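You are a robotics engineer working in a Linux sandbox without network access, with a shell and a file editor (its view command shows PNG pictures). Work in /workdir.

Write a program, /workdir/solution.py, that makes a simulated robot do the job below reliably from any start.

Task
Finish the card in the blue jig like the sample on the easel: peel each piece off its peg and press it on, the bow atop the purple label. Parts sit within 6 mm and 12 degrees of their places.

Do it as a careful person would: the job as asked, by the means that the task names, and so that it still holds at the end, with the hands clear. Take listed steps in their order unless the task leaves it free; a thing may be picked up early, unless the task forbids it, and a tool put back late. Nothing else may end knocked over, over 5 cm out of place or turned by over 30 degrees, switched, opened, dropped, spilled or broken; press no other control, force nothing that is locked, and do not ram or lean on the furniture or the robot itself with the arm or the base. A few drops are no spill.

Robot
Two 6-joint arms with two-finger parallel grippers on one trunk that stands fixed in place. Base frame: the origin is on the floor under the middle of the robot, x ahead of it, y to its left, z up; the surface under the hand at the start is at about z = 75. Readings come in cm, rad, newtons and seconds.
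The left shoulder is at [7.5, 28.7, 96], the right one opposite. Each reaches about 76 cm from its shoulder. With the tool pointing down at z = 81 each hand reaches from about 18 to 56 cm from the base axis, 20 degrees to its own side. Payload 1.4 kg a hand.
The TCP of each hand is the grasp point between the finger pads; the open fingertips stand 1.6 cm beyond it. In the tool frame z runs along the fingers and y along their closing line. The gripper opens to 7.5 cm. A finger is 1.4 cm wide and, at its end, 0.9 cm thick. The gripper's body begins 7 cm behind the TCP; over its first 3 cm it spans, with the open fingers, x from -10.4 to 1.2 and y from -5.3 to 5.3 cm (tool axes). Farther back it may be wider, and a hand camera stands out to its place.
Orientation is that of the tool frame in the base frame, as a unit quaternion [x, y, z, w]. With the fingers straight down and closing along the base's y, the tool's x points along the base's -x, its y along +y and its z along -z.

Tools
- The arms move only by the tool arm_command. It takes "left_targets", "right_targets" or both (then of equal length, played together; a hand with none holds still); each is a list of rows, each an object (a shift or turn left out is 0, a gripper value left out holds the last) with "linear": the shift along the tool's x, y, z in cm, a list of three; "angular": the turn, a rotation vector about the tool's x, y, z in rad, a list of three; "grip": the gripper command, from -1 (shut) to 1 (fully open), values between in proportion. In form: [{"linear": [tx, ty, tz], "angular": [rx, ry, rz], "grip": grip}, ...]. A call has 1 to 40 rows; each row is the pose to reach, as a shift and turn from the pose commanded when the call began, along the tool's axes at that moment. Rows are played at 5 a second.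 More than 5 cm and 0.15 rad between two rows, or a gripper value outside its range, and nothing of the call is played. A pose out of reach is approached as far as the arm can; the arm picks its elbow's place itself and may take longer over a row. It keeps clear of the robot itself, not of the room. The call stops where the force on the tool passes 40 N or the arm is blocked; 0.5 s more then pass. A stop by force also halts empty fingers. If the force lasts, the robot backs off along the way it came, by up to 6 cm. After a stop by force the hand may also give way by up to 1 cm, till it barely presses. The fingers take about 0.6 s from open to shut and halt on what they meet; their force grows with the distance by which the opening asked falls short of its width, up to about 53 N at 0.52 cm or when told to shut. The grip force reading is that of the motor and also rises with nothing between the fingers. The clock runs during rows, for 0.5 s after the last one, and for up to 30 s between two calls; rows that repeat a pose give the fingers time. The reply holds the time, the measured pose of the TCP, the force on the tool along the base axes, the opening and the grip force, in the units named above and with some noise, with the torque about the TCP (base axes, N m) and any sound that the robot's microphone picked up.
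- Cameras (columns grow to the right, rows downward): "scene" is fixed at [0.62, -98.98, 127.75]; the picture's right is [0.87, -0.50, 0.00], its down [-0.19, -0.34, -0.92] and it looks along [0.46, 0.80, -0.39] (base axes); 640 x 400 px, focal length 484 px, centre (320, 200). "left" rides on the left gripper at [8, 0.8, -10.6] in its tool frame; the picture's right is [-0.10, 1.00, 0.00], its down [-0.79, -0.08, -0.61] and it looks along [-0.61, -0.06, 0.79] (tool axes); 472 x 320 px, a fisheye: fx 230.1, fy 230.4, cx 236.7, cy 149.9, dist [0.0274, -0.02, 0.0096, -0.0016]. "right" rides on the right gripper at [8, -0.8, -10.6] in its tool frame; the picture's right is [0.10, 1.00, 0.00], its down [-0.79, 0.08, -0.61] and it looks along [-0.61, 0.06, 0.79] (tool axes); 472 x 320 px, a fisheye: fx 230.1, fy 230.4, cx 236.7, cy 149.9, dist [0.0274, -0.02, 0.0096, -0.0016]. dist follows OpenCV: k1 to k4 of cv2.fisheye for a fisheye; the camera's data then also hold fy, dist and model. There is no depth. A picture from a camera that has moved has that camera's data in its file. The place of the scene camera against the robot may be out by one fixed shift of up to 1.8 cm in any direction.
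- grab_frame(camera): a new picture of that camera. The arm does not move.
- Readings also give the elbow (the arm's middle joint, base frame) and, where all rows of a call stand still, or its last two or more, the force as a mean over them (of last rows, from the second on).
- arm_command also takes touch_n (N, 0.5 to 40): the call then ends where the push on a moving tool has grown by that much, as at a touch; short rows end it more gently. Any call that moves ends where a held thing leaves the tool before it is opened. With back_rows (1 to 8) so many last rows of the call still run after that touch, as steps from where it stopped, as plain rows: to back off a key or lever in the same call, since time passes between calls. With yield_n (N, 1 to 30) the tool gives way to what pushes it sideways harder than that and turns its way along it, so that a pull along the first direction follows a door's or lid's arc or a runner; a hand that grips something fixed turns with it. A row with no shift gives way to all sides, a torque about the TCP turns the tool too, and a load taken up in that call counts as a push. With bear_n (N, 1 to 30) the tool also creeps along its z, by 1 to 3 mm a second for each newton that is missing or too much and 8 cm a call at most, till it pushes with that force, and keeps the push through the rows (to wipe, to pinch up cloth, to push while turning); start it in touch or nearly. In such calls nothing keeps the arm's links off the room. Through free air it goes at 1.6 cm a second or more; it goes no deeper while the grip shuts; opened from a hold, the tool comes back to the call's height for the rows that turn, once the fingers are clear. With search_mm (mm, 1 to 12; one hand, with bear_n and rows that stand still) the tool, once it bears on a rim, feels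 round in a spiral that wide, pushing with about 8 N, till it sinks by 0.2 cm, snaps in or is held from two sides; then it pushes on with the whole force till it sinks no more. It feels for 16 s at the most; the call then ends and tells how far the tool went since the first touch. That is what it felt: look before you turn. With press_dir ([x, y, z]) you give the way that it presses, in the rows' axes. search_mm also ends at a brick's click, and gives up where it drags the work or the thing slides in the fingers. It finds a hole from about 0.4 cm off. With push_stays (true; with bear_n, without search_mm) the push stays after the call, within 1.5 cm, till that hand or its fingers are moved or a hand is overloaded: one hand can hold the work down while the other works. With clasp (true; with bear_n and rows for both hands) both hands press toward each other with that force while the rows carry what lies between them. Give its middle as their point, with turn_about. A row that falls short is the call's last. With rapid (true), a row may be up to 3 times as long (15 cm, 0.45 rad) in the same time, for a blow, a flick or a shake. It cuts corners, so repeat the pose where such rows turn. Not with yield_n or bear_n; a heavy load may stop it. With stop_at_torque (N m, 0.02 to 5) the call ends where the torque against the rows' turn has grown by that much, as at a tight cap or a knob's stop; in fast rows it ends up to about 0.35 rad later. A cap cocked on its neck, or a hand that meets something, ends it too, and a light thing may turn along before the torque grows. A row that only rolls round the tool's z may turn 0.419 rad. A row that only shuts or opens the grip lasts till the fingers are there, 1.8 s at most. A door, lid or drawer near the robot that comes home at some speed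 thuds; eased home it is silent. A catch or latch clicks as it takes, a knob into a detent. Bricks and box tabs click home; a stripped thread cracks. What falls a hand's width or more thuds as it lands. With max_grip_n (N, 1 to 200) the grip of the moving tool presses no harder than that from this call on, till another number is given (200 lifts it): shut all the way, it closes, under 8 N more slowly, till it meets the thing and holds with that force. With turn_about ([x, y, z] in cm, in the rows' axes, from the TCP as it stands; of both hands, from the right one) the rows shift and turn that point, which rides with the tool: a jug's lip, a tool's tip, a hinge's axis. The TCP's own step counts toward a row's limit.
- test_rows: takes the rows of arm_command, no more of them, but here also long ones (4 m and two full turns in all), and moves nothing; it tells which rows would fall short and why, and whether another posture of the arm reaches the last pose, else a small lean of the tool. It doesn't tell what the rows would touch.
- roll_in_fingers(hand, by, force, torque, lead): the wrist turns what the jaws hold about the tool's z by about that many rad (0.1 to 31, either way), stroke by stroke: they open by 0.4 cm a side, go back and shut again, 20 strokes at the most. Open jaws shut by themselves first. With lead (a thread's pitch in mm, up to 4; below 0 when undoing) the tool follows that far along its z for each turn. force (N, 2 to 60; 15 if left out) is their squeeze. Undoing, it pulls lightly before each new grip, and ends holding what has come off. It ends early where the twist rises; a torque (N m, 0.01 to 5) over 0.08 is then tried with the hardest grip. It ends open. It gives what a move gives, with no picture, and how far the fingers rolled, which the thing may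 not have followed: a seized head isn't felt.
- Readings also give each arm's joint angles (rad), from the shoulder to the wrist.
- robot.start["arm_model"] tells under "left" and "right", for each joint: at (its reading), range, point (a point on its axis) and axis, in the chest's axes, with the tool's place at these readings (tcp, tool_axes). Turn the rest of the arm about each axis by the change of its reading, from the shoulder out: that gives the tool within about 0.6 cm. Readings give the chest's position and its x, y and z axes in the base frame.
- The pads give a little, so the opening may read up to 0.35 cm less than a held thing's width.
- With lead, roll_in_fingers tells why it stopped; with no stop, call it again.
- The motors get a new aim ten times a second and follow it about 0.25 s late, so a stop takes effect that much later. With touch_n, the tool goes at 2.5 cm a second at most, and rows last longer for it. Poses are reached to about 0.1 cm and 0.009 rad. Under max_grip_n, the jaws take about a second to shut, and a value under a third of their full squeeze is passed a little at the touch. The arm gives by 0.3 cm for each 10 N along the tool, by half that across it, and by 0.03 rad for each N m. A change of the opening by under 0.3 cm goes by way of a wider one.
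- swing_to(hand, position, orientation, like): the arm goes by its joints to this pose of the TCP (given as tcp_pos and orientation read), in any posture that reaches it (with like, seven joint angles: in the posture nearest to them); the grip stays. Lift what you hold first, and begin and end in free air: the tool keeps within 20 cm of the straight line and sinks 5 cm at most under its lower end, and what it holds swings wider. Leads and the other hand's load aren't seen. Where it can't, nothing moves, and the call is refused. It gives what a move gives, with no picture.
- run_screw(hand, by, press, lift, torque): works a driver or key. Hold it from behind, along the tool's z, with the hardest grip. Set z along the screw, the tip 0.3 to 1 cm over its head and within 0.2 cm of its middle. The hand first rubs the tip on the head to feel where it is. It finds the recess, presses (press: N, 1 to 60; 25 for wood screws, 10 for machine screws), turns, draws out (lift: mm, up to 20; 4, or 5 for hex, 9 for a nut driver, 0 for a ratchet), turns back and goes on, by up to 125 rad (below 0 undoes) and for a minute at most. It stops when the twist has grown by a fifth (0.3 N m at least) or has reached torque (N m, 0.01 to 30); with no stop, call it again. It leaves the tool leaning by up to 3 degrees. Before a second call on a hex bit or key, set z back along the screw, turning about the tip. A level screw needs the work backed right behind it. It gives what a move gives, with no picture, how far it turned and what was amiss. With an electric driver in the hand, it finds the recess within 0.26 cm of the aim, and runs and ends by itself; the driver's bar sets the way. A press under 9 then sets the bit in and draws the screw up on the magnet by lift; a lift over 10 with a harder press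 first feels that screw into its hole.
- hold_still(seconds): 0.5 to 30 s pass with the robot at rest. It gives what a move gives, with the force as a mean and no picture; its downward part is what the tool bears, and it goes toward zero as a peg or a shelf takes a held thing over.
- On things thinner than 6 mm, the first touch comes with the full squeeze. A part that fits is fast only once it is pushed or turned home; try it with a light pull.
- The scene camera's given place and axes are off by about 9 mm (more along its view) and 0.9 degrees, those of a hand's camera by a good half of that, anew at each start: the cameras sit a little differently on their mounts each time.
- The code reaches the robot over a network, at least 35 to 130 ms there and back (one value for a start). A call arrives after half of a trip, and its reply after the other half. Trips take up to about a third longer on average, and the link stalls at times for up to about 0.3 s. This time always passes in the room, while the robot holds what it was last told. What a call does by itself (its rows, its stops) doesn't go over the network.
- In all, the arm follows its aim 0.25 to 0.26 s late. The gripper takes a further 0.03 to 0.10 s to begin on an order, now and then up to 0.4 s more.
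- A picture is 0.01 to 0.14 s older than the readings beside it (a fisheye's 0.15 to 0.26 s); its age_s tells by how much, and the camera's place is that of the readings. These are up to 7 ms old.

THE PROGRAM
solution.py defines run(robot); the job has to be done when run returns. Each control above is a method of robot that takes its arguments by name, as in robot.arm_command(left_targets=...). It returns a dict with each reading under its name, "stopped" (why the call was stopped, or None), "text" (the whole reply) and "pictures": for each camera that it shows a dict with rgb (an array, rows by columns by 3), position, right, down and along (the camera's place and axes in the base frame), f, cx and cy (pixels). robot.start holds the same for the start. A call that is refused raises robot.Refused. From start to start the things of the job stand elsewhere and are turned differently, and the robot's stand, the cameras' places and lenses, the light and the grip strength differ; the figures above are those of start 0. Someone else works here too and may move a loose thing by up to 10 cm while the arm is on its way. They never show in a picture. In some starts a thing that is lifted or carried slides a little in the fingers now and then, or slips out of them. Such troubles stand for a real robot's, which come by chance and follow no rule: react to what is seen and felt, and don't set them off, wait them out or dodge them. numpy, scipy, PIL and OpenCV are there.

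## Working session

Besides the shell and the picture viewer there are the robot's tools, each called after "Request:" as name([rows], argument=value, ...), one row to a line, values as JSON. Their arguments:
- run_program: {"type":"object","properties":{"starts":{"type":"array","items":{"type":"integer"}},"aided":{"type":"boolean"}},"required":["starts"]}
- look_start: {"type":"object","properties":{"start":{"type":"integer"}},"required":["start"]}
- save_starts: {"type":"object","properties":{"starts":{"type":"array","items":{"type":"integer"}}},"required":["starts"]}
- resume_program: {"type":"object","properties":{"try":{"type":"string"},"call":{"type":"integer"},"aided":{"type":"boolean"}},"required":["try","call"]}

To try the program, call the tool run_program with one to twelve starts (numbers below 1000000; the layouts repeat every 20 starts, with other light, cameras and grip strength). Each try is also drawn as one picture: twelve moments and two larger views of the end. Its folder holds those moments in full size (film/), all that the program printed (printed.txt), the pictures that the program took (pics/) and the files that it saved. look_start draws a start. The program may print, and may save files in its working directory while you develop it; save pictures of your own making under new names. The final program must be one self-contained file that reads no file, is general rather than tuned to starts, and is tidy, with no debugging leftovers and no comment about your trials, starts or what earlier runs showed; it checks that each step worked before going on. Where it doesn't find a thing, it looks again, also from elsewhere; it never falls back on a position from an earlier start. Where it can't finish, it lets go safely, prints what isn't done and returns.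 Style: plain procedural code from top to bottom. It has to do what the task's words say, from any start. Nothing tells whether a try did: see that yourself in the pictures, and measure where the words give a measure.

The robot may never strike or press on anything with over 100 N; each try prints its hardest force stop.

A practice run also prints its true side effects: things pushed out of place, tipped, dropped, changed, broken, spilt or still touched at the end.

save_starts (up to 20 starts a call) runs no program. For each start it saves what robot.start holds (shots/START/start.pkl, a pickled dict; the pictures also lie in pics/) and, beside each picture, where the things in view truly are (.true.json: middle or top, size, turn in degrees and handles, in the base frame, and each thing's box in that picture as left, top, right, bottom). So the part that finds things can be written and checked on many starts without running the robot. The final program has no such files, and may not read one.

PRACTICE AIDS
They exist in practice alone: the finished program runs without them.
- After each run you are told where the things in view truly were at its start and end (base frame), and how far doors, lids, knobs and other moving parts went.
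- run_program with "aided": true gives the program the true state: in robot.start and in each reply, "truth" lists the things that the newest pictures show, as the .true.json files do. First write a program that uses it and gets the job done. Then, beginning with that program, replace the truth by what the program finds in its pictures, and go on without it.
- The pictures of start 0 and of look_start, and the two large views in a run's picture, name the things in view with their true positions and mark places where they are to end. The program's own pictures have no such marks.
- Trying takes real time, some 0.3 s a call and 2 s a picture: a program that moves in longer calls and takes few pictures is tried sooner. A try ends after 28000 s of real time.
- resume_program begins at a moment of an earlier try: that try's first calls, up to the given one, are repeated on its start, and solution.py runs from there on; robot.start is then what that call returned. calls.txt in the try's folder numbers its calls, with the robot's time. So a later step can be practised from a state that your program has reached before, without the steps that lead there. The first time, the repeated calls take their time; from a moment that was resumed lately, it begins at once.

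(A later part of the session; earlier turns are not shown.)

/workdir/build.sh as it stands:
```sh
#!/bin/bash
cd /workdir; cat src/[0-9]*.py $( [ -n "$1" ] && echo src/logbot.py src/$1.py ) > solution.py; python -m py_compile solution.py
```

Request:
run_program(starts=[200,202,204,206,208,210,212,214,216,218], aided=false)

```text
start 200: the program ran to its end; ended at 814 s after 423 calls; force stops 0; side effects: none; picture: runs/063_start200/film.png
truly, at the start (base frame, cm): moon sticker middle [34.2, -12.7, 75.8], turned -134.0 degrees; round label sticker middle [37.0, 6.2, 75.2], turned -177.0 degrees; pumpkin sticker middle [23.4, -18.6, 75.2], turned -50.0 degrees; bat sticker middle [25.8, -5.7, 75.8], turned 174.0 degrees; banner sticker middle [28.9, 10.4, 76.0], turned -11.0 degrees; ribbon bow middle [40.5, -3.1, 75.4], turned 134.0 degrees; glue stick cap middle [45.0, 14.5, 82.8], turned 90.0 degrees; bare black card middle [26.5, 16.0, 75.7], turned -90.0 degrees; glue stick middle [45.0, 14.5, 79.0], turned 90.0 degrees; punch lever middle [52.8, -3.5, 80.4], turned to -0.0 degrees (shut 0.0, open 17.0); circle punch middle [53.0, -3.5, 77.3], turned 90.0 degrees; sample easel middle [39.2, 34.0, 82.5], turned -76.0 degrees; purple card strip middle [57.0, 5.5, 75.0], turned 93.0 degrees; tablet middle [56.5, -32.4, 75.8], turned 90.0 degrees; burnisher middle [63.0, -17.0, 75.2], turned 90.0 degrees; button dish middle [65.5, -6.0, 76.2], turned 90.0 degrees
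truly, at the end (base frame, cm): moon sticker middle [29.7, 15.8, 76.0], turned 6.0 degrees; round label sticker middle [29.8, 15.6, 76.4], turned -90.0 degrees; pumpkin sticker middle [23.3, 18.7, 76.0], turned -89.0 degrees; bat sticker middle [24.5, 14.2, 76.0], turned -89.0 degrees; banner sticker middle [21.5, 14.0, 76.0], turned -89.0 degrees; ribbon bow middle [30.3, 15.5, 77.0], turned -90.0 degrees; sample easel middle [39.2, 34.0, 82.5], turned -76.0 degrees; glue stick cap middle [45.0, 14.5, 82.8], turned 90.0 degrees; bare black card middle [26.4, 16.1, 75.7], turned -90.0 degrees; glue stick middle [45.0, 14.5, 79.0], turned 90.0 degrees; tablet middle [56.5, -32.4, 75.8], turned 90.0 degrees; bare acrylic block middle [59.9, -52.1, 75.9], turned 130.0 degrees; press crank middle [71.0, 35.9, 88.2], turned to 0.0 degrees (shut 0.0, open 1440.0); burnisher middle [63.0, -17.0, 75.2], turned 90.0 degrees; punch lever middle [52.8, -3.5, 80.4], turned to -0.0 degrees (shut 0.0, open 17.0); embossing press middle [71.0, 26.0, 83.4], turned 90.0 degrees
truly, parts that move: punch lever turns from 0 (shut) to 17 (open) degrees: -0 at the start, -0 to -0 on the way, -0 at the end; press crank turns from 0 (shut) to 1440 (open) degrees: 0 at the start, 0 to 0 on the way, 0 at the end; steel roller turns from -10 (shut) to 1100 (open) degrees: 0 at the start, 0 to 0 on the way, 0 at the end; tablet power key slides from 0 (shut) to 2 (open) mm: -0 at the start, -0 to -0 on the way, -0 at the end
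All six pieces are pressed on in their places.

start 202: the program ran to its end; ended at 1044 s after 575 calls; force stops 0; side effects: none; picture: runs/063_start202/film.png
truly, at the start (base frame, cm): moon sticker middle [44.8, 19.1, 76.0], turned -88.0 degrees; round label sticker middle [27.9, -3.0, 75.7], turned -57.0 degrees; pumpkin sticker middle [37.4, -1.1, 75.8], turned 16.0 degrees; bat sticker middle [30.5, 16.1, 75.7], turned -144.0 degrees; banner sticker middle [28.0, -9.6, 75.2], turned -170.0 degrees; ribbon bow middle [29.7, 10.5, 76.0], turned 22.0 degrees; bare black card middle [36.5, 26.0, 75.7], turned -90.0 degrees; glue stick cap middle [55.0, 24.5, 82.8], turned 90.0 degrees; glue stick middle [55.0, 24.5, 79.0], turned 90.0 degrees; sample easel middle [42.4, 41.5, 82.5], turned -91.0 degrees; punch lever middle [62.8, 6.5, 80.4], turned to -0.0 degrees (shut 0.0, open 17.0); circle punch middle [63.0, 6.5, 77.3], turned 90.0 degrees; purple card strip middle [67.0, 15.5, 75.0], turned 93.0 degrees
truly, at the end (base frame, cm): moon sticker middle [39.8, 25.8, 76.0], turned 11.0 degrees; round label sticker middle [39.4, 25.3, 76.4], turned -91.0 degrees; pumpkin sticker middle [33.4, 28.7, 76.0], turned -89.0 degrees; bat sticker middle [34.2, 23.9, 76.0], turned -91.0 degrees; banner sticker middle [31.9, 24.0, 76.0], turned -90.0 degrees; ribbon bow middle [40.3, 25.3, 77.0], turned -91.0 degrees; sample easel middle [42.4, 41.5, 82.5], turned -91.0 degrees; bare black card middle [36.5, 26.0, 75.7], turned -90.0 degrees; glue stick cap middle [55.0, 24.5, 82.8], turned 90.0 degrees; glue stick middle [55.0, 24.5, 79.0], turned 90.0 degrees; tablet middle [66.5, -22.4, 75.8], turned 90.0 degrees; bare acrylic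 block middle [69.9, -42.1, 75.9], turned 130.0 degrees
truly, parts that move: punch lever turns from 0 (shut) to 17 (open) degrees: -0 at the start, -0 to -0 on the way, -0 at the end; press crank turns from 0 (shut) to 1440 (open) degrees: 0 at the start, 0 to 0 on the way, 0 at the end; steel roller turns from -10 (shut) to 1100 (open) degrees: 0 at the start, 0 to 0 on the way, 0 at the end; tablet power key slides from 0 (shut) to 2 (open) mm: -0 at the start, -0 to -0 on the way, -0 at the end
All six pieces are pressed on in their places.

start 204: the program ran to its end; ended at 802 s after 421 calls; force stops 0; side effects: none; picture: runs/063_start204/film.png
truly, at the start (base frame, cm): moon sticker middle [37.4, 6.5, 75.9], turned 126.0 degrees; round label sticker middle [23.3, -19.9, 75.2], turned -171.0 degrees; pumpkin sticker middle [40.8, -13.3, 75.6], turned 159.0 degrees; bat sticker middle [38.8, -0.7, 75.8], turned 179.0 degrees; banner sticker middle [22.5, 1.1, 75.5], turned -102.0 degrees; ribbon bow middle [25.7, -10.4, 76.0], turned 62.0 degrees; glue stick cap middle [50.0, 14.5, 82.8], turned 90.0 degrees; bare black card middle [31.5, 16.0, 75.7], turned -90.0 degrees; glue stick middle [50.0, 14.5, 79.0], turned 90.0 degrees; sample easel middle [32.4, 36.1, 82.5], turned -98.0 degrees; punch lever middle [57.8, -3.5, 80.4], turned to -0.0 degrees (shut 0.0, open 17.0); circle punch middle [58.0, -3.5, 77.3], turned 90.0 degrees; purple card strip middle [62.0, 5.5, 75.0], turned 93.0 degrees; tablet middle [61.5, -32.4, 75.8], turned 90.0 degrees; burnisher middle [68.0, -17.1, 75.2], turned 90.0 degrees; embossing press middle [76.0, 26.0, 83.4], turned 90.0 degrees
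truly, at the end (base frame, cm): moon sticker middle [34.7, 15.9, 76.0], turned 165.0 degrees; round label sticker middle [34.4, 15.6, 76.4], turned -90.0 degrees; pumpkin sticker middle [28.2, 18.6, 76.0], turned -88.0 degrees; bat sticker middle [29.6, 14.0, 76.0], turned -90.0 degrees; banner sticker middle [26.7, 13.9, 76.0], turned -90.0 degrees; ribbon bow middle [35.3, 15.5, 77.0], turned -89.0 degrees; sample easel middle [32.4, 36.1, 82.5], turned -98.0 degrees; bare black card middle [31.5, 16.0, 75.7], turned -90.0 degrees; glue stick cap middle [50.0, 14.5, 82.8], turned 90.0 degrees; glue stick middle [50.0, 14.5, 79.0], turned 90.0 degrees; tablet middle [61.5, -32.4, 75.8], turned 90.0 degrees; bare acrylic block middle [64.9, -52.1, 75.9], turned 130.0 degrees
truly, parts that move: punch lever turns from 0 (shut) to 17 (open) degrees: -0 at the start, -0 to -0 on the way, -0 at the end; press crank turns from 0 (shut) to 1440 (open) degrees: 0 at the start, 0 to 0 on the way, 0 at the end; steel roller turns from -10 (shut) to 1100 (open) degrees: 0 at the start, 0 to 0 on the way, 0 at the end; tablet power key slides from 0 (shut) to 2 (open) mm: -0 at the start, -0 to -0 on the way, -0 at the end
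All six pieces are pressed on in their places.

start 206: the program ran to its end; ended at 1404 s after 674 calls; force stops 0; side effects: none; picture: runs/063_start206/film.png
truly, at the start (base frame, cm): moon sticker middle [45.1, -6.4, 75.2], turned 82.0 degrees; round label sticker middle [43.4, -25.0, 75.2], turned 114.0 degrees; pumpkin sticker middle [27.9, -28.1, 75.6], turned -13.0 degrees; bat sticker middle [21.6, -1.7, 75.7], turned -152.0 degrees; banner sticker middle [35.7, -5.9, 75.8], turned -171.0 degrees; ribbon bow middle [30.8, -15.9, 76.0], turned -66.0 degrees; bare black card middle [31.5, 6.0, 75.7], turned -90.0 degrees; glue stick cap middle [50.0, 4.5, 82.8], turned 90.0 degrees; sample easel middle [28.6, 25.0, 82.5], turned -93.0 degrees; punch lever middle [57.8, -13.5, 80.4], turned to -0.0 degrees (shut 0.0, open 17.0); glue stick middle [50.0, 4.5, 79.0], turned 90.0 degrees; circle punch middle [58.0, -13.5, 77.3], turned 90.0 degrees; tablet middle [61.5, -42.4, 75.8], turned 90.0 degrees; burnisher middle [68.0, -27.1, 75.2], turned 90.0 degrees; purple card strip middle [62.0, -4.5, 75.0], turned 93.0 degrees; button dish middle [70.5, -16.0, 76.2], turned 90.0 degrees
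truly, at the end (base frame, cm): moon sticker middle [34.7, 5.8, 76.0], turned -18.0 degrees; round label sticker middle [34.4, 5.6, 76.4], turned -89.0 degrees; pumpkin sticker middle [28.1, 8.6, 76.0], turned -89.0 degrees; bat sticker middle [29.9, 3.9, 76.0], turned -91.0 degrees; banner sticker middle [26.6, 4.0, 76.0], turned -90.0 degrees; ribbon bow middle [35.4, 5.4, 77.0], turned -91.0 degrees; sample easel middle [28.6, 25.0, 82.5], turned -93.0 degrees; tablet middle [61.5, -42.4, 75.8], turned 90.0 degrees; bare black card middle [31.5, 6.0, 75.7], turned -90.0 degrees; punch lever middle [57.8, -13.5, 80.4], turned to -0.0 degrees (shut 0.0, open 17.0); glue stick cap middle [50.0, 4.5, 82.8], turned 90.0 degrees; circle punch middle [58.0, -13.5, 77.3], turned 90.0 degrees; glue stick middle [50.0, 4.5, 79.0], turned 90.0 degrees; burnisher middle [68.0, -27.1, 75.2], turned 90.0 degrees
truly, parts that move: punch lever turns from 0 (shut) to 17 (open) degrees: -0 at the start, -0 to -0 on the way, -0 at the end; press crank turns from 0 (shut) to 1440 (open) degrees: 0 at the start, 0 to 0 on the way, 0 at the end; tablet power key slides from 0 (shut) to 2 (open) mm: -0 at the start, -0 to -0 on the way, -0 at the end; steel roller turns from -10 (shut) to 1100 (open) degrees: 0 at the start, 0 to 0 on the way, 0 at the end
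Not done: bat

start 208: the program ran to its end; ended at 1411 s after 708 calls; force stops 0; side effects: none; picture: runs/063_start208/film.png
truly, at the start (base frame, cm): moon sticker middle [44.1, -12.1, 75.7], turned 85.0 degrees; round label sticker middle [37.8, -0.7, 75.6], turned -111.0 degrees; pumpkin sticker middle [56.8, -11.7, 75.5], turned -89.0 degrees; bat sticker middle [48.9, 12.6, 75.9], turned -129.0 degrees; banner sticker middle [59.3, 3.4, 75.2], turned 63.0 degrees; ribbon bow middle [48.1, 6.2, 76.0], turned -36.0 degrees; bare black card middle [46.5, 21.0, 75.7], turned -90.0 degrees; sample easel middle [45.8, 40.1, 82.5], turned -92.0 degrees; glue stick cap middle [65.0, 19.5, 82.8], turned 90.0 degrees; glue stick middle [65.0, 19.5, 79.0], turned 90.0 degrees; punch lever middle [72.8, 1.5, 80.4], turned to -0.0 degrees (shut 0.0, open 17.0); circle punch middle [73.0, 1.5, 77.3], turned 90.0 degrees
truly, at the end (base frame, cm): moon sticker middle [49.7, 20.8, 76.0], turned 126.0 degrees; round label sticker middle [49.4, 20.5, 76.4], turned -87.0 degrees; pumpkin sticker middle [43.4, 23.4, 76.0], turned -90.0 degrees; bat sticker middle [44.4, 19.1, 76.0], turned -87.0 degrees; banner sticker middle [41.8, 18.8, 76.0], turned -89.0 degrees; ribbon bow middle [50.4, 20.4, 77.0], turned -88.0 degrees; sample easel middle [45.8, 40.1, 82.5], turned -92.0 degrees; bare black card middle [46.4, 21.0, 75.7], turned -90.0 degrees; glue stick cap middle [65.0, 19.5, 82.8], turned 90.0 degrees; glue stick middle [65.0, 19.5, 79.0], turned 90.0 degrees
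truly, parts that move: punch lever turns from 0 (shut) to 17 (open) degrees: -0 at the start, -0 to -0 on the way, -0 at the end; press crank turns from 0 (shut) to 1440 (open) degrees: 0 at the start, 0 to 0 on the way, 0 at the end; tablet power key slides from 0 (shut) to 2 (open) mm: -0 at the start, -0 to -0 on the way, -0 at the end; steel roller turns from -10 (shut) to 1100 (open) degrees: 0 at the start, 0 to 0 on the way, 0 at the end
All six pieces are pressed on in their places.

start 210: the program ran to its end; ended at 792 s after 424 calls; force stops 0; side effects: none; picture: runs/063_start210/film.png
truly, at the start (base frame, cm): moon sticker middle [38.5, 10.4, 76.0], turned -3.0 degrees; round label sticker middle [21.7, 2.6, 75.2], turned -123.0 degrees; pumpkin sticker middle [30.7, -14.1, 75.8], turned -136.0 degrees; bat sticker middle [38.6, -19.7, 75.2], turned -89.0 degrees; banner sticker middle [42.9, -1.3, 75.2], turned -150.0 degrees; ribbon bow middle [40.3, -7.6, 75.8], turned 131.0 degrees; glue stick cap middle [50.0, 14.5, 82.8], turned 90.0 degrees; sample easel middle [40.5, 32.8, 82.5], turned -109.0 degrees; bare black card middle [31.5, 16.0, 75.7], turned -90.0 degrees; glue stick middle [50.0, 14.5, 79.0], turned 90.0 degrees; punch lever middle [57.8, -3.5, 80.4], turned to -0.0 degrees (shut 0.0, open 17.0); circle punch middle [58.0, -3.5, 77.3], turned 90.0 degrees; purple card strip middle [62.0, 5.5, 75.0], turned 93.0 degrees; burnisher middle [68.0, -17.0, 75.2], turned 90.0 degrees; tablet middle [61.5, -32.4, 75.8], turned 90.0 degrees; embossing press middle [76.0, 26.0, 83.4], turned 90.0 degrees
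truly, at the end (base frame, cm): moon sticker middle [34.7, 15.8, 76.0], turned -4.0 degrees; round label sticker middle [34.3, 15.4, 76.4], turned -91.0 degrees; pumpkin sticker middle [28.3, 18.8, 76.0], turned -90.0 degrees; bat sticker middle [29.5, 14.0, 76.0], turned -90.0 degrees; banner sticker middle [26.5, 14.0, 76.0], turned -93.0 degrees; ribbon bow middle [35.3, 15.6, 77.0], turned -89.0 degrees; sample easel middle [40.5, 32.8, 82.5], turned -109.0 degrees; bare black card middle [31.4, 16.1, 75.7], turned -90.0 degrees; glue stick cap middle [50.0, 14.5, 82.8], turned 90.0 degrees; glue stick middle [50.0, 14.5, 79.0], turned 90.0 degrees; tablet middle [61.5, -32.4, 75.8], turned 90.0 degrees; bare acrylic block middle [64.9, -52.1, 75.9], turned 130.0 degrees
truly, parts that move: punch lever turns from 0 (shut) to 17 (open) degrees: -0 at the start, -0 to -0 on the way, -0 at the end; press crank turns from 0 (shut) to 1440 (open) degrees: 0 at the start, 0 to 0 on the way, 0 at the end; steel roller turns from -10 (shut) to 1100 (open) degrees: 0 at the start, 0 to 0 on the way, 0 at the end; tablet power key slides from 0 (shut) to 2 (open) mm: -0 at the start, -0 to -0 on the way, -0 at the end
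All six pieces are pressed on in their places.

start 212: the program ran to its end; ended at 782 s after 407 calls; force stops 0; side effects: none; picture: runs/063_start212/film.png
truly, at the start (base frame, cm): moon sticker middle [33.1, 2.1, 75.7], turned 14.0 degrees; round label sticker middle [52.7, 2.6, 75.2], turned 123.0 degrees; pumpkin sticker middle [41.4, -19.8, 75.2], turned -177.0 degrees; bat sticker middle [52.7, -4.3, 75.2], turned 135.0 degrees; banner sticker middle [38.6, 8.6, 75.8], turned 19.0 degrees; ribbon bow middle [40.2, -4.1, 76.0], turned -90.0 degrees; bare black card middle [41.5, 16.0, 75.7], turned -90.0 degrees; sample easel middle [51.1, 32.8, 82.5], turned -124.0 degrees; glue stick cap middle [60.0, 14.5, 82.8], turned 90.0 degrees; glue stick middle [60.0, 14.5, 79.0], turned 90.0 degrees; punch lever middle [67.8, -3.5, 80.4], turned to -0.0 degrees (shut 0.0, open 17.0); circle punch middle [68.0, -3.5, 77.3], turned 90.0 degrees
truly, at the end (base frame, cm): moon sticker middle [44.6, 15.9, 76.0], turned -66.0 degrees; round label sticker middle [44.4, 15.5, 76.4], turned -91.0 degrees; pumpkin sticker middle [38.3, 18.6, 76.0], turned -90.0 degrees; bat sticker middle [39.4, 14.2, 76.0], turned -89.0 degrees; banner sticker middle [36.6, 14.0, 76.0], turned -91.0 degrees; ribbon bow middle [45.2, 15.6, 77.0], turned -92.0 degrees; sample easel middle [51.1, 32.8, 82.5], turned -124.0 degrees; bare black card middle [41.5, 16.0, 75.7], turned -90.0 degrees; glue stick cap middle [60.0, 14.5, 82.8], turned 90.0 degrees; glue stick middle [60.0, 14.5, 79.0], turned 90.0 degrees
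truly, parts that move: punch lever turns from 0 (shut) to 17 (open) degrees: -0 at the start, -0 to -0 on the way, -0 at the end; press crank turns from 0 (shut) to 1440 (open) degrees: 0 at the start, 0 to 0 on the way, 0 at the end; steel roller turns from -10 (shut) to 1100 (open) degrees: 0 at the start, 0 to 0 on the way, 0 at the end; tablet power key slides from 0 (shut) to 2 (open) mm: -0 at the start, -0 to -0 on the way, -0 at the end
All six pieces are pressed on in their places.

start 214: the program ran to its end; ended at 822 s after 417 calls; force stops 0; side effects: none; picture: runs/063_start214/film.png
truly, at the start (base frame, cm): moon sticker middle [43.6, 0.6, 75.2], turned -123.0 degrees; round label sticker middle [27.8, 0.0, 75.8], turned -150.0 degrees; pumpkin sticker middle [22.2, -15.5, 75.6], turned 36.0 degrees; bat sticker middle [42.0, -16.6, 75.2], turned -78.0 degrees; banner sticker middle [26.5, -7.4, 75.8], turned -170.0 degrees; ribbon bow middle [34.4, -4.8, 76.0], turned -17.0 degrees; bare black card middle [31.5, 11.0, 75.7], turned -90.0 degrees; glue stick cap middle [50.0, 9.5, 82.8], turned 90.0 degrees; glue stick middle [50.0, 9.5, 79.0], turned 90.0 degrees; sample easel middle [40.2, 26.3, 82.5], turned -111.0 degrees; punch lever middle [57.8, -8.5, 80.4], turned to -0.0 degrees (shut 0.0, open 17.0); circle punch middle [58.0, -8.5, 77.3], turned 90.0 degrees; tablet middle [61.5, -37.4, 75.8], turned 90.0 degrees; burnisher middle [68.0, -22.1, 75.2], turned 90.0 degrees; purple card strip middle [62.0, 0.5, 75.0], turned 93.0 degrees; button dish middle [70.5, -11.0, 76.2], turned 90.0 degrees
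truly, at the end (base frame, cm): moon sticker middle [34.7, 10.9, 76.0], turned -43.0 degrees; round label sticker middle [34.6, 10.5, 76.4], turned -88.0 degrees; pumpkin sticker middle [28.3, 13.6, 76.0], turned -89.0 degrees; bat sticker middle [29.3, 9.0, 76.0], turned -91.0 degrees; banner sticker middle [26.5, 8.9, 76.0], turned -90.0 degrees; ribbon bow middle [35.1, 10.5, 77.0], turned -91.0 degrees; sample easel middle [40.2, 26.3, 82.5], turned -111.0 degrees; bare black card middle [31.5, 11.0, 75.7], turned -90.0 degrees; glue stick cap middle [50.0, 9.5, 82.8], turned 90.0 degrees; tablet middle [61.5, -37.4, 75.8], turned 90.0 degrees; glue stick middle [50.0, 9.5, 79.0], turned 90.0 degrees; punch lever middle [57.8, -8.5, 80.4], turned to -0.0 degrees (shut 0.0, open 17.0); circle punch middle [58.0, -8.5, 77.3], turned 90.0 degrees
truly, parts that move: punch lever turns from 0 (shut) to 17 (open) degrees: -0 at the start, -0 to -0 on the way, -0 at the end; press crank turns from 0 (shut) to 1440 (open) degrees: 0 at the start, 0 to 0 on the way, 0 at the end; tablet power key slides from 0 (shut) to 2 (open) mm: -0 at the start, -0 to -0 on the way, -0 at the end
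All six pieces are pressed on in their places.

start 216: the program ran to its end; ended at 1354 s after 690 calls; force stops 0; side effects: none; picture: runs/063_start216/film.png
truly, at the start (base frame, cm): moon sticker middle [60.3, -7.5, 75.2], turned 83.0 degrees; round label sticker middle [42.5, 4.8, 75.8], turned -137.0 degrees; pumpkin sticker middle [53.1, 11.3, 76.0], turned -9.0 degrees; bat sticker middle [38.3, -19.8, 75.2], turned -6.0 degrees; banner sticker middle [53.8, -16.1, 75.8], turned -167.0 degrees; ribbon bow middle [35.6, -6.7, 75.4], turned 70.0 degrees; bare black card middle [46.5, 16.0, 75.7], turned -90.0 degrees; sample easel middle [44.7, 35.7, 82.5], turned -105.0 degrees; glue stick cap middle [65.0, 14.5, 82.8], turned 90.0 degrees; glue stick middle [65.0, 14.5, 79.0], turned 90.0 degrees
truly, at the end (base frame, cm): moon sticker middle [49.9, 15.9, 76.0], turned -165.0 degrees; round label sticker middle [49.4, 15.5, 76.4], turned -89.0 degrees; pumpkin sticker middle [43.2, 18.7, 76.0], turned -90.0 degrees; bat sticker middle [44.6, 14.2, 76.0], turned -87.0 degrees; banner sticker middle [41.6, 13.9, 76.0], turned -90.0 degrees; ribbon bow middle [50.2, 15.5, 77.0], turned -90.0 degrees; sample easel middle [44.7, 35.7, 82.5], turned -105.0 degrees; bare black card middle [46.5, 16.0, 75.7], turned -90.0 degrees; glue stick cap middle [65.0, 14.5, 82.8], turned 90.0 degrees
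truly, parts that move: punch lever turns from 0 (shut) to 17 (open) degrees: -0 at the start, -0 to -0 on the way, -0 at the end; press crank turns from 0 (shut) to 1440 (open) degrees: 0 at the start, 0 to 0 on the way, 0 at the end; tablet power key slides from 0 (shut) to 2 (open) mm: -0 at the start, -0 to -0 on the way, -0 at the end; steel roller turns from -10 (shut) to 1100 (open) degrees: 0 at the start, 0 to 0 on the way, 0 at the end
All six pieces are pressed on in their places.

start 218: the program ran to its end; ended at 1401 s after 672 calls; force stops 0; side effects: none; picture: runs/063_start218/film.png
truly, at the start (base frame, cm): moon sticker middle [48.4, -14.2, 75.2], turned 10.0 degrees; round label sticker middle [28.2, -17.4, 75.6], turned -51.0 degrees; pumpkin sticker middle [30.6, 10.3, 76.0], turned 29.0 degrees; bat sticker middle [46.9, 4.8, 75.2], turned -85.0 degrees; banner sticker middle [37.3, -19.4, 75.2], turned 0.0 degrees; ribbon bow middle [26.0, -7.9, 75.4], turned 135.0 degrees; bare black card middle [36.5, 16.0, 75.7], turned -90.0 degrees; glue stick cap middle [55.0, 14.5, 82.8], turned 90.0 degrees; sample easel middle [38.8, 32.8, 82.5], turned -91.0 degrees; glue stick middle [55.0, 14.5, 79.0], turned 90.0 degrees; punch lever middle [62.8, -3.5, 80.4], turned to -0.0 degrees (shut 0.0, open 17.0); circle punch middle [63.0, -3.5, 77.3], turned 90.0 degrees
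truly, at the end (base frame, cm): moon sticker middle [39.6, 15.7, 76.0], turned 50.0 degrees; round label sticker middle [39.8, 15.5, 76.4], turned -91.0 degrees; pumpkin sticker middle [33.3, 18.7, 76.0], turned -90.0 degrees; bat sticker middle [34.4, 14.0, 76.0], turned -90.0 degrees; banner sticker middle [31.6, 14.0, 76.0], turned -90.0 degrees; ribbon bow middle [40.1, 15.5, 77.0], turned -89.0 degrees; sample easel middle [38.8, 32.8, 82.5], turned -91.0 degrees; bare black card middle [36.4, 16.1, 75.7], turned -90.0 degrees; glue stick cap middle [55.0, 14.5, 82.8], turned 90.0 degrees; glue stick middle [55.0, 14.5, 79.0], turned 90.0 degrees; tablet middle [66.5, -32.4, 75.8], turned 90.0 degrees
truly, parts that move: punch lever turns from 0 (shut) to 17 (open) degrees: -0 at the start, -0 to -0 on the way, -0 at the end; press crank turns from 0 (shut) to 1440 (open) degrees: 0 at the start, 0 to 0 on the way, 0 at the end; steel roller turns from -10 (shut) to 1100 (open) degrees: 0 at the start, 0 to 0 on the way, 0 at the end; tablet power key slides from 0 (shut) to 2 (open) mm: -0 at the start, -0 to -0 on the way, -0 at the end
All six pieces are pressed on in their places.
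```

```bash
cd /workdir; ls runs/063_start206 runs/063_start206/film; ls runs/063_start206/pics | wc -l; ls runs/063_start206/pics | head -5; head -c 700 runs/063_start206/calls.txt; echo; cat runs/063_start206/printed.txt; for s in 206 208 216 218 202; do echo $s; grep -n -E 'bear_n|max_grip_n.{1,4}7.5|left the tool' runs/063_start$s/calls.txt | cut -c1-60 | awk '{printf "%s | ", $1}'; echo; done
```

```text
runs/063_start206:
calls.txt
film
film.png
pics
printed.txt
solution.py

runs/063_start206/film:
00_0s.png
01_60s.png
02_100s.png
03_147s.png
04_219s.png
05_305s.png
06_487s.png
07_673s.png
08_881s.png
09_1030s.png
10_1214s.png
11_1404s.png
342
000_left.json
000_left.png
000_right.json
000_right.png
000_scene.json
1 1.9 s arm_command
2 3.0 s hold_still
3 3.0 s grab_frame
4 4.6 s arm_command
5 5.7 s hold_still
6 5.8 s grab_frame
7 7.4 s arm_command
8 8.7 s hold_still
9 8.8 s grab_frame
10 10.4 s arm_command
11 11.5 s hold_still
12 11.6 s grab_frame
13 33.3 s arm_command
14 35.8 s arm_command
15 37.1 s hold_still
16 38.1 s hold_still
17 38.2 s grab_frame
18 42.6 s arm_command
19 43.6 s hold_still
20 43.7 s grab_frame
21 48.9 s arm_command
22 52.8 s arm_command
23 53.8 s hold_still
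24 53.9 s grab_frame
25 60.0 s arm_command
26 61.1 s hold_still
27 61.1 s grab_frame
28 68.4 s arm_command
29 69.4 s hold_still
30 69.5 s grab_frame
31 74.7 s arm_command
32 75.8 s hold_still
33 75.8 s grab_frame
34 84.1 s arm
Not done: bat
206

208

216

218

202
```

View /workdir/runs/063_start206/film.png

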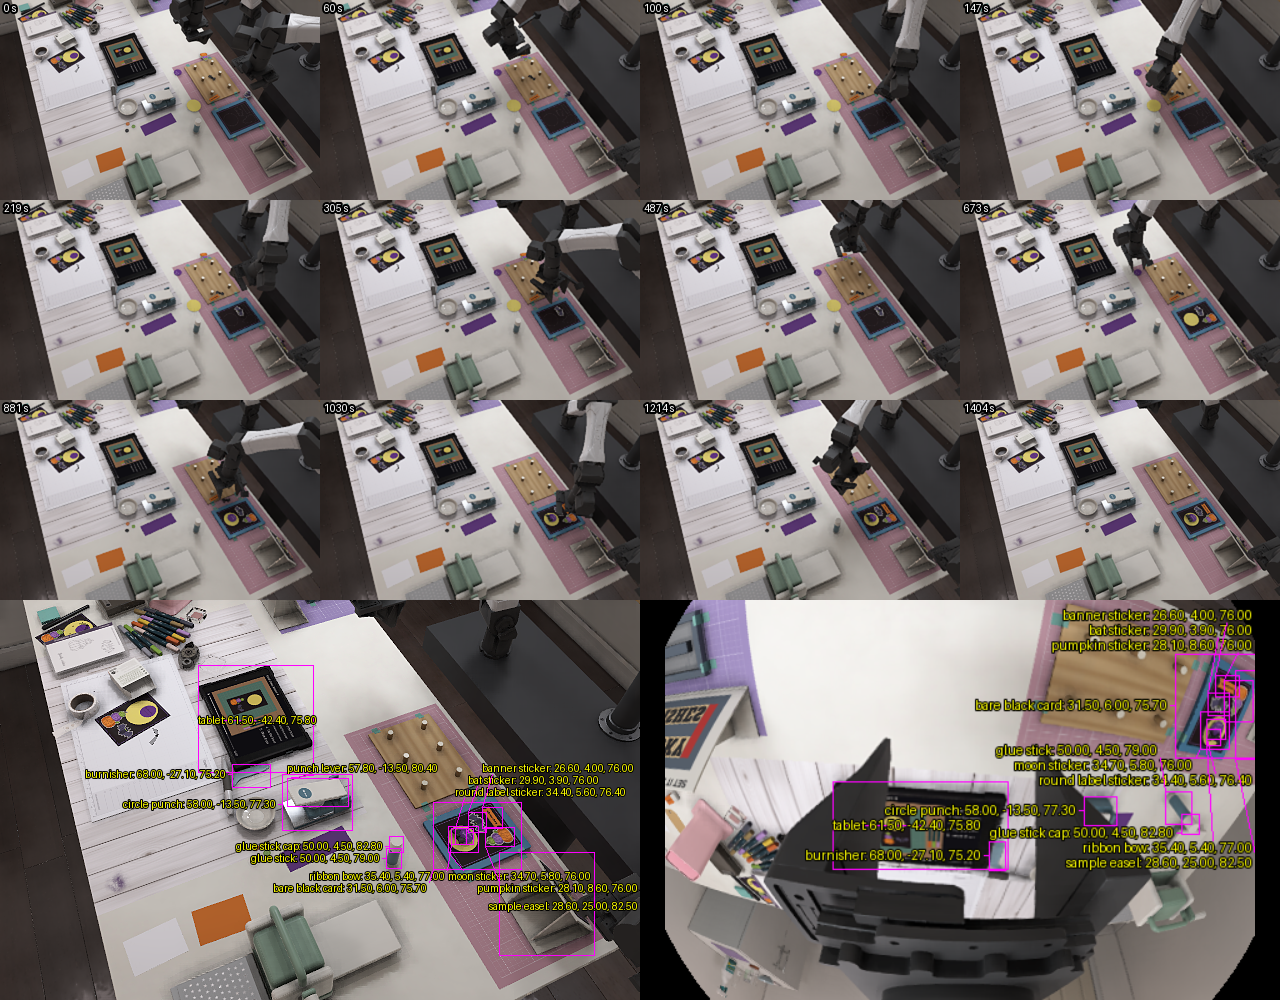

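```bash
cd /workdir; ls runs/063_start206/pics | grep png | tr '\n' ' ' | cut -c1-2600; echo; cat runs/063_start206/pics/$(ls runs/063_start206/pics | grep json | tail -1); grep grab_frame runs/063_start206/calls.txt | awk '{printf "%d:%s/%d ",NR,$1,$2}' | cut -c1100-
```

```text
000_left.png 000_right.png 000_scene.png 003_left.png 007_left.png 010_right.png 014_right.png 020_left.png 024_left.png 029_right.png 033_right.png 037_right.png 041_right.png 046_right.png 050_right.png 060_right.png 064_right.png 067_right.png 079_right.png 083_right.png 088_right.png 091_right.png 099_right.png 103_right.png 106_right.png 115_right.png 119_right.png 122_right.png 126_right.png 129_right.png 133_right.png 136_right.png 140_right.png 143_right.png 147_right.png 150_right.png 154_right.png 157_right.png 161_right.png 164_right.png 168_right.png 174_left.png 177_left.png 187_left.png 190_left.png 194_left.png 197_left.png 202_right.png 205_right.png 208_right.png 212_right.png 215_right.png 218_right.png 222_right.png 225_right.png 230_left.png 234_right.png 237_right.png 241_right.png 246_right.png 249_right.png 258_right.png 261_right.png 264_right.png 267_right.png 272_right.png 275_right.png 282_right.png 285_right.png 288_right.png 297_right.png 300_right.png 303_right.png 314_right.png 317_right.png 322_right.png 325_right.png 332_right.png 335_right.png 338_right.png 347_right.png 350_right.png 353_right.png 366_right.png 369_right.png 374_right.png 378_right.png 385_right.png 389_right.png 392_right.png 402_right.png 405_right.png 408_right.png 421_right.png 424_right.png 427_right.png 430_right.png 436_left.png 439_left.png 445_left.png 449_left.png 452_left.png 460_left.png 464_left.png 468_left.png 471_left.png 479_left.png 485_left.png 488_left.png 493_left.png 496_left.png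 506_left.png 509_left.png 512_left.png 520_left.png 524_left.png 527_left.png 537_left.png 540_left.png 546_right.png 549_right.png 556_right.png 559_right.png 562_right.png 572_right.png 575_right.png 579_right.png 590_right.png 593_right.png 596_right.png 599_right.png 604_right.png 607_right.png 610_right.png 613_right.png 616_right.png 619_right.png 622_right.png 625_right.png 628_right.png 632_right.png 635_right.png 638_right.png 641_right.png 644_right.png 647_right.png 650_right.png 653_right.png 656_right.png 660_right.png 663_right.png 666_right.png 669_right.png 673_left.png 677_right.png 680_right.png 684_right.png 687_right.png 690_right.png 693_right.png 696_right.png 699_right.png 702_right.png 706_right.png 711_right.png 714_right.png 717_right.png 720_right.png 724_right.png 727_right.png 730_right.png 

{"position": [25.94, 12.7, 95.82], "right": [0.6497, 0.76, -0.0164], "down": [0.5418, -0.4477, 0.7114], "along": [0.5333, -0.4711, -0.7026], "f": 230.1, "cx": 236.7, "cy": 149.9, "fy": 230.4, "dist": [0.0274, -0.02, 0.0096, -0.0016], "model": "fisheye", "age_s": 0.202}05:437/867 106:440/874 107:444/883 108:447/887 109:457/900 110:460/906 111:463/909 112:471/922 113:474/930 114:477/937 115:487/959 116:490/966 117:495/979 118:498/982 119:505/992 120:508/999 121:511/1002 122:521/1016 123:524/1024 124:527/1031 125:538/1054 126:541/1061 127:544/1071 128:547/1076 129:551/1087 130:554/1093 131:557/1100 132:560/1107 133:563/1113 134:566/1120 135:569/1126 136:572/1133 137:575/1142 138:578/1151 139:581/1162 140:584/1170 141:587/1178 142:590/1184 143:593/1191 144:596/1196 145:599/1203 146:602/1209 147:605/1214 148:608/1221 149:611/1228 150:614/1233 151:618/1248 152:622/1263 153:625/1276 154:628/1284 155:631/1289 156:634/1295 157:637/1302 158:640/1311 159:643/1319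 160:646/1328 161:650/1339 162:654/1350 163:657/1356 164:660/1361 165:663/1370 166:667/1382 167:670/1392 168:673/1397 
```

```bash
cd /workdir; cat > /tmp/pm.py <<'E'
import sys,glob,cv2,numpy as np
r=sys.argv[1]; sc=float(sys.argv[2]); cols=int(sys.argv[3]); out=[]
fs=sorted(f for f in glob.glob(f'/workdir/runs/{r}/pics/*.png') if 'scene' not in f)
for a in sys.argv[4:]:
    lo,hi=(list(map(int,a.split('-')))*2)[:2] if '-' in a else (int(a),int(a))
    for f in fs:
        n=int(f.split('/')[-1][:3])
        if lo<=n<=hi:
            im=cv2.resize(cv2.imread(f),None,fx=sc,fy=sc,interpolation=cv2.INTER_AREA); cv2.putText(im,str(n)+f.split('_')[-1][0],(3,14),0,0.5,(0,0,255),2); out.append(im)
while len(out)%cols: out.append(0*out[0])
cv2.imwrite('/tmp/v.png',np.vstack([np.hstack(out[i:i+cols]) for i in range(0,len(out),cols)]))
E
python /tmp/pm.py 063_start206 0.75 4 115-126 556-599
```

```text
(no output)
```

View /tmp/v.png

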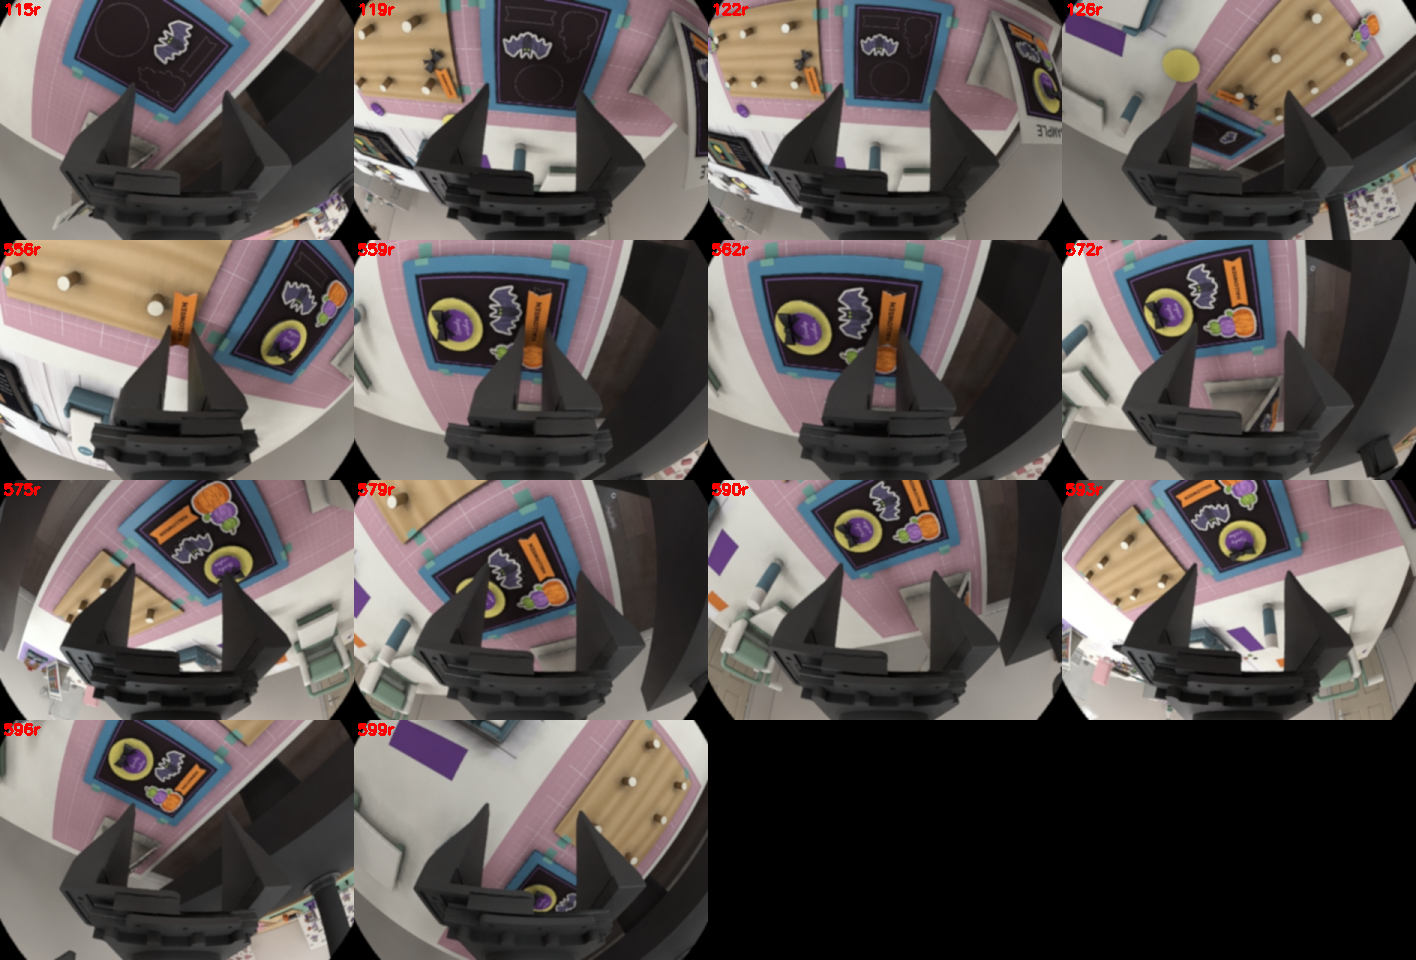

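```bash
cd /workdir; cp solution.py final_063.py; ./build.sh dev
```

```text
(no output)
```

Request:
run_program(starts=[206,208,216,218], aided=true)

```text
start 206: the program ran to its end; ended at 1412 s after 624 calls; force stops 0; side effects: none; picture: runs/064_start206/film.png
truly, at the start (base frame, cm): moon sticker middle [45.1, -6.4, 75.2], turned 82.0 degrees; round label sticker middle [43.4, -25.0, 75.2], turned 114.0 degrees; pumpkin sticker middle [27.9, -28.1, 75.6], turned -13.0 degrees; bat sticker middle [21.6, -1.7, 75.7], turned -152.0 degrees; banner sticker middle [35.7, -5.9, 75.8], turned -171.0 degrees; ribbon bow middle [30.8, -15.9, 76.0], turned -66.0 degrees; bare black card middle [31.5, 6.0, 75.7], turned -90.0 degrees; glue stick cap middle [50.0, 4.5, 82.8], turned 90.0 degrees; sample easel middle [28.6, 25.0, 82.5], turned -93.0 degrees; punch lever middle [57.8, -13.5, 80.4], turned to -0.0 degrees (shut 0.0, open 17.0); glue stick middle [50.0, 4.5, 79.0], turned 90.0 degrees; circle punch middle [58.0, -13.5, 77.3], turned 90.0 degrees; tablet middle [61.5, -42.4, 75.8], turned 90.0 degrees; burnisher middle [68.0, -27.1, 75.2], turned 90.0 degrees; purple card strip middle [62.0, -4.5, 75.0], turned 93.0 degrees; button dish middle [70.5, -16.0, 76.2], turned 90.0 degrees
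truly, at the end (base frame, cm): moon sticker middle [34.8, 5.8, 76.0], turned -18.0 degrees; round label sticker middle [34.5, 5.5, 76.4], turned -89.0 degrees; pumpkin sticker middle [28.2, 8.4, 76.0], turned -89.0 degrees; bat sticker middle [29.6, 3.8, 76.0], turned -90.0 degrees; banner sticker middle [26.6, 3.8, 76.0], turned -90.0 degrees; ribbon bow middle [35.2, 5.4, 77.0], turned -87.0 degrees; sample easel middle [28.6, 25.0, 82.5], turned -93.0 degrees; tablet middle [61.5, -42.4, 75.8], turned 90.0 degrees; bare black card middle [31.5, 6.0, 75.7], turned -90.0 degrees; punch lever middle [57.8, -13.5, 80.4], turned to -0.0 degrees (shut 0.0, open 17.0); glue stick cap middle [50.0, 4.5, 82.8], turned 90.0 degrees; circle punch middle [58.0, -13.5, 77.3], turned 90.0 degrees; glue stick middle [50.0, 4.5, 79.0], turned 90.0 degrees; burnisher middle [68.0, -27.1, 75.2], turned 90.0 degrees
truly, parts that move: punch lever turns from 0 (shut) to 17 (open) degrees: -0 at the start, -0 to -0 on the way, -0 at the end; press crank turns from 0 (shut) to 1440 (open) degrees: 0 at the start, 0 to 0 on the way, 0 at the end; tablet power key slides from 0 (shut) to 2 (open) mm: -0 at the start, -0 to -0 on the way, -0 at the end; steel roller turns from -10 (shut) to 1100 (open) degrees: 0 at the start, 0 to 0 on the way, 0 at the end
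Not done: bat

start 208: the program ran to its end; ended at 1368 s after 645 calls; force stops 0; side effects: none; picture: runs/064_start208/film.png
truly, at the start (base frame, cm): moon sticker middle [44.1, -12.1, 75.7], turned 85.0 degrees; round label sticker middle [37.8, -0.7, 75.6], turned -111.0 degrees; pumpkin sticker middle [56.8, -11.7, 75.5], turned -89.0 degrees; bat sticker middle [48.9, 12.6, 75.9], turned -129.0 degrees; banner sticker middle [59.3, 3.4, 75.2], turned 63.0 degrees; ribbon bow middle [48.1, 6.2, 76.0], turned -36.0 degrees; bare black card middle [46.5, 21.0, 75.7], turned -90.0 degrees; sample easel middle [45.8, 40.1, 82.5], turned -92.0 degrees; glue stick cap middle [65.0, 19.5, 82.8], turned 90.0 degrees; glue stick middle [65.0, 19.5, 79.0], turned 90.0 degrees; punch lever middle [72.8, 1.5, 80.4], turned to -0.0 degrees (shut 0.0, open 17.0); circle punch middle [73.0, 1.5, 77.3], turned 90.0 degrees
truly, at the end (base frame, cm): moon sticker middle [49.7, 20.9, 76.0], turned 128.0 degrees; round label sticker middle [49.2, 20.3, 76.4], turned -92.0 degrees; pumpkin sticker middle [43.4, 23.7, 76.0], turned -90.0 degrees; bat sticker middle [44.6, 19.1, 76.0], turned -91.0 degrees; banner sticker middle [41.6, 19.0, 76.0], turned -90.0 degrees; ribbon bow middle [50.2, 20.5, 77.0], turned -90.0 degrees; sample easel middle [45.8, 40.1, 82.5], turned -92.0 degrees; bare black card middle [46.4, 21.1, 75.7], turned -90.0 degrees; glue stick cap middle [65.0, 19.5, 82.8], turned 90.0 degrees; glue stick middle [65.0, 19.5, 79.0], turned 90.0 degrees
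truly, parts that move: punch lever turns from 0 (shut) to 17 (open) degrees: -0 at the start, -0 to -0 on the way, -0 at the end; press crank turns from 0 (shut) to 1440 (open) degrees: 0 at the start, 0 to 0 on the way, 0 at the end; tablet power key slides from 0 (shut) to 2 (open) mm: -0 at the start, -0 to -0 on the way, -0 at the end; steel roller turns from -10 (shut) to 1100 (open) degrees: 0 at the start, 0 to 0 on the way, 0 at the end
All six pieces are pressed on in their places.

start 216: the program ran to its end; ended at 1228 s after 586 calls; force stops 0; side effects: none; picture: runs/064_start216/film.png
truly, at the start (base frame, cm): moon sticker middle [60.3, -7.5, 75.2], turned 83.0 degrees; round label sticker middle [42.5, 4.8, 75.8], turned -137.0 degrees; pumpkin sticker middle [53.1, 11.3, 76.0], turned -9.0 degrees; bat sticker middle [38.3, -19.8, 75.2], turned -6.0 degrees; banner sticker middle [53.8, -16.1, 75.8], turned -167.0 degrees; ribbon bow middle [35.6, -6.7, 75.4], turned 70.0 degrees; bare black card middle [46.5, 16.0, 75.7], turned -90.0 degrees; sample easel middle [44.7, 35.7, 82.5], turned -105.0 degrees; glue stick cap middle [65.0, 14.5, 82.8], turned 90.0 degrees; glue stick middle [65.0, 14.5, 79.0], turned 90.0 degrees
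truly, at the end (base frame, cm): moon sticker middle [49.7, 15.7, 76.0], turned -104.0 degrees; round label sticker middle [49.4, 15.4, 76.4], turned -88.0 degrees; pumpkin sticker middle [43.1, 18.6, 76.0], turned -90.0 degrees; bat sticker middle [44.5, 14.0, 76.0], turned -90.0 degrees; banner sticker middle [41.5, 14.1, 76.0], turned -90.0 degrees; ribbon bow middle [50.3, 15.2, 77.0], turned -88.0 degrees; sample easel middle [44.7, 35.7, 82.5], turned -105.0 degrees; bare black card middle [46.5, 16.0, 75.7], turned -90.0 degrees; glue stick cap middle [65.0, 14.5, 82.8], turned 90.0 degrees
truly, parts that move: punch lever turns from 0 (shut) to 17 (open) degrees: -0 at the start, -0 to -0 on the way, -0 at the end; press crank turns from 0 (shut) to 1440 (open) degrees: 0 at the start, 0 to 0 on the way, 0 at the end; tablet power key slides from 0 (shut) to 2 (open) mm: -0 at the start, -0 to -0 on the way, -0 at the end; steel roller turns from -10 (shut) to 1100 (open) degrees: 0 at the start, 0 to 0 on the way, 0 at the end
All six pieces are pressed on in their places.

start 218: the program ran to its end; ended at 1073 s after 539 calls; force stops 0; side effects: none; picture: runs/064_start218/film.png
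truly, at the start (base frame, cm): moon sticker middle [48.4, -14.2, 75.2], turned 10.0 degrees; round label sticker middle [28.2, -17.4, 75.6], turned -51.0 degrees; pumpkin sticker middle [30.6, 10.3, 76.0], turned 29.0 degrees; bat sticker middle [46.9, 4.8, 75.2], turned -85.0 degrees; banner sticker middle [37.3, -19.4, 75.2], turned 0.0 degrees; ribbon bow middle [26.0, -7.9, 75.4], turned 135.0 degrees; bare black card middle [36.5, 16.0, 75.7], turned -90.0 degrees; glue stick cap middle [55.0, 14.5, 82.8], turned 90.0 degrees; sample easel middle [38.8, 32.8, 82.5], turned -91.0 degrees; glue stick middle [55.0, 14.5, 79.0], turned 90.0 degrees; punch lever middle [62.8, -3.5, 80.4], turned to -0.0 degrees (shut 0.0, open 17.0); circle punch middle [63.0, -3.5, 77.3], turned 90.0 degrees
truly, at the end (base frame, cm): moon sticker middle [39.6, 15.8, 76.0], turned -10.0 degrees; round label sticker middle [39.4, 15.5, 76.4], turned -88.0 degrees; pumpkin sticker middle [33.2, 18.8, 76.0], turned -90.0 degrees; bat sticker middle [34.4, 14.0, 76.0], turned -89.0 degrees; banner sticker middle [31.6, 14.0, 76.0], turned -89.0 degrees; ribbon bow middle [40.4, 15.4, 77.0], turned -89.0 degrees; sample easel middle [38.8, 32.8, 82.5], turned -91.0 degrees; bare black card middle [36.4, 16.1, 75.7], turned -90.0 degrees; glue stick cap middle [55.0, 14.5, 82.8], turned 90.0 degrees; glue stick middle [55.0, 14.5, 79.0], turned 90.0 degrees; tablet middle [66.5, -32.4, 75.8], turned 90.0 degrees
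truly, parts that move: punch lever turns from 0 (shut) to 17 (open) degrees: -0 at the start, -0 to -0 on the way, -0 at the end; press crank turns from 0 (shut) to 1440 (open) degrees: 0 at the start, 0 to 0 on the way, 0 at the end; steel roller turns from -10 (shut) to 1100 (open) degrees: 0 at the start, 0 to 0 on the way, 0 at the end; tablet power key slides from 0 (shut) to 2 (open) mm: -0 at the start, -0 to -0 on the way, -0 at the end
All six pieces are pressed on in their places.
```

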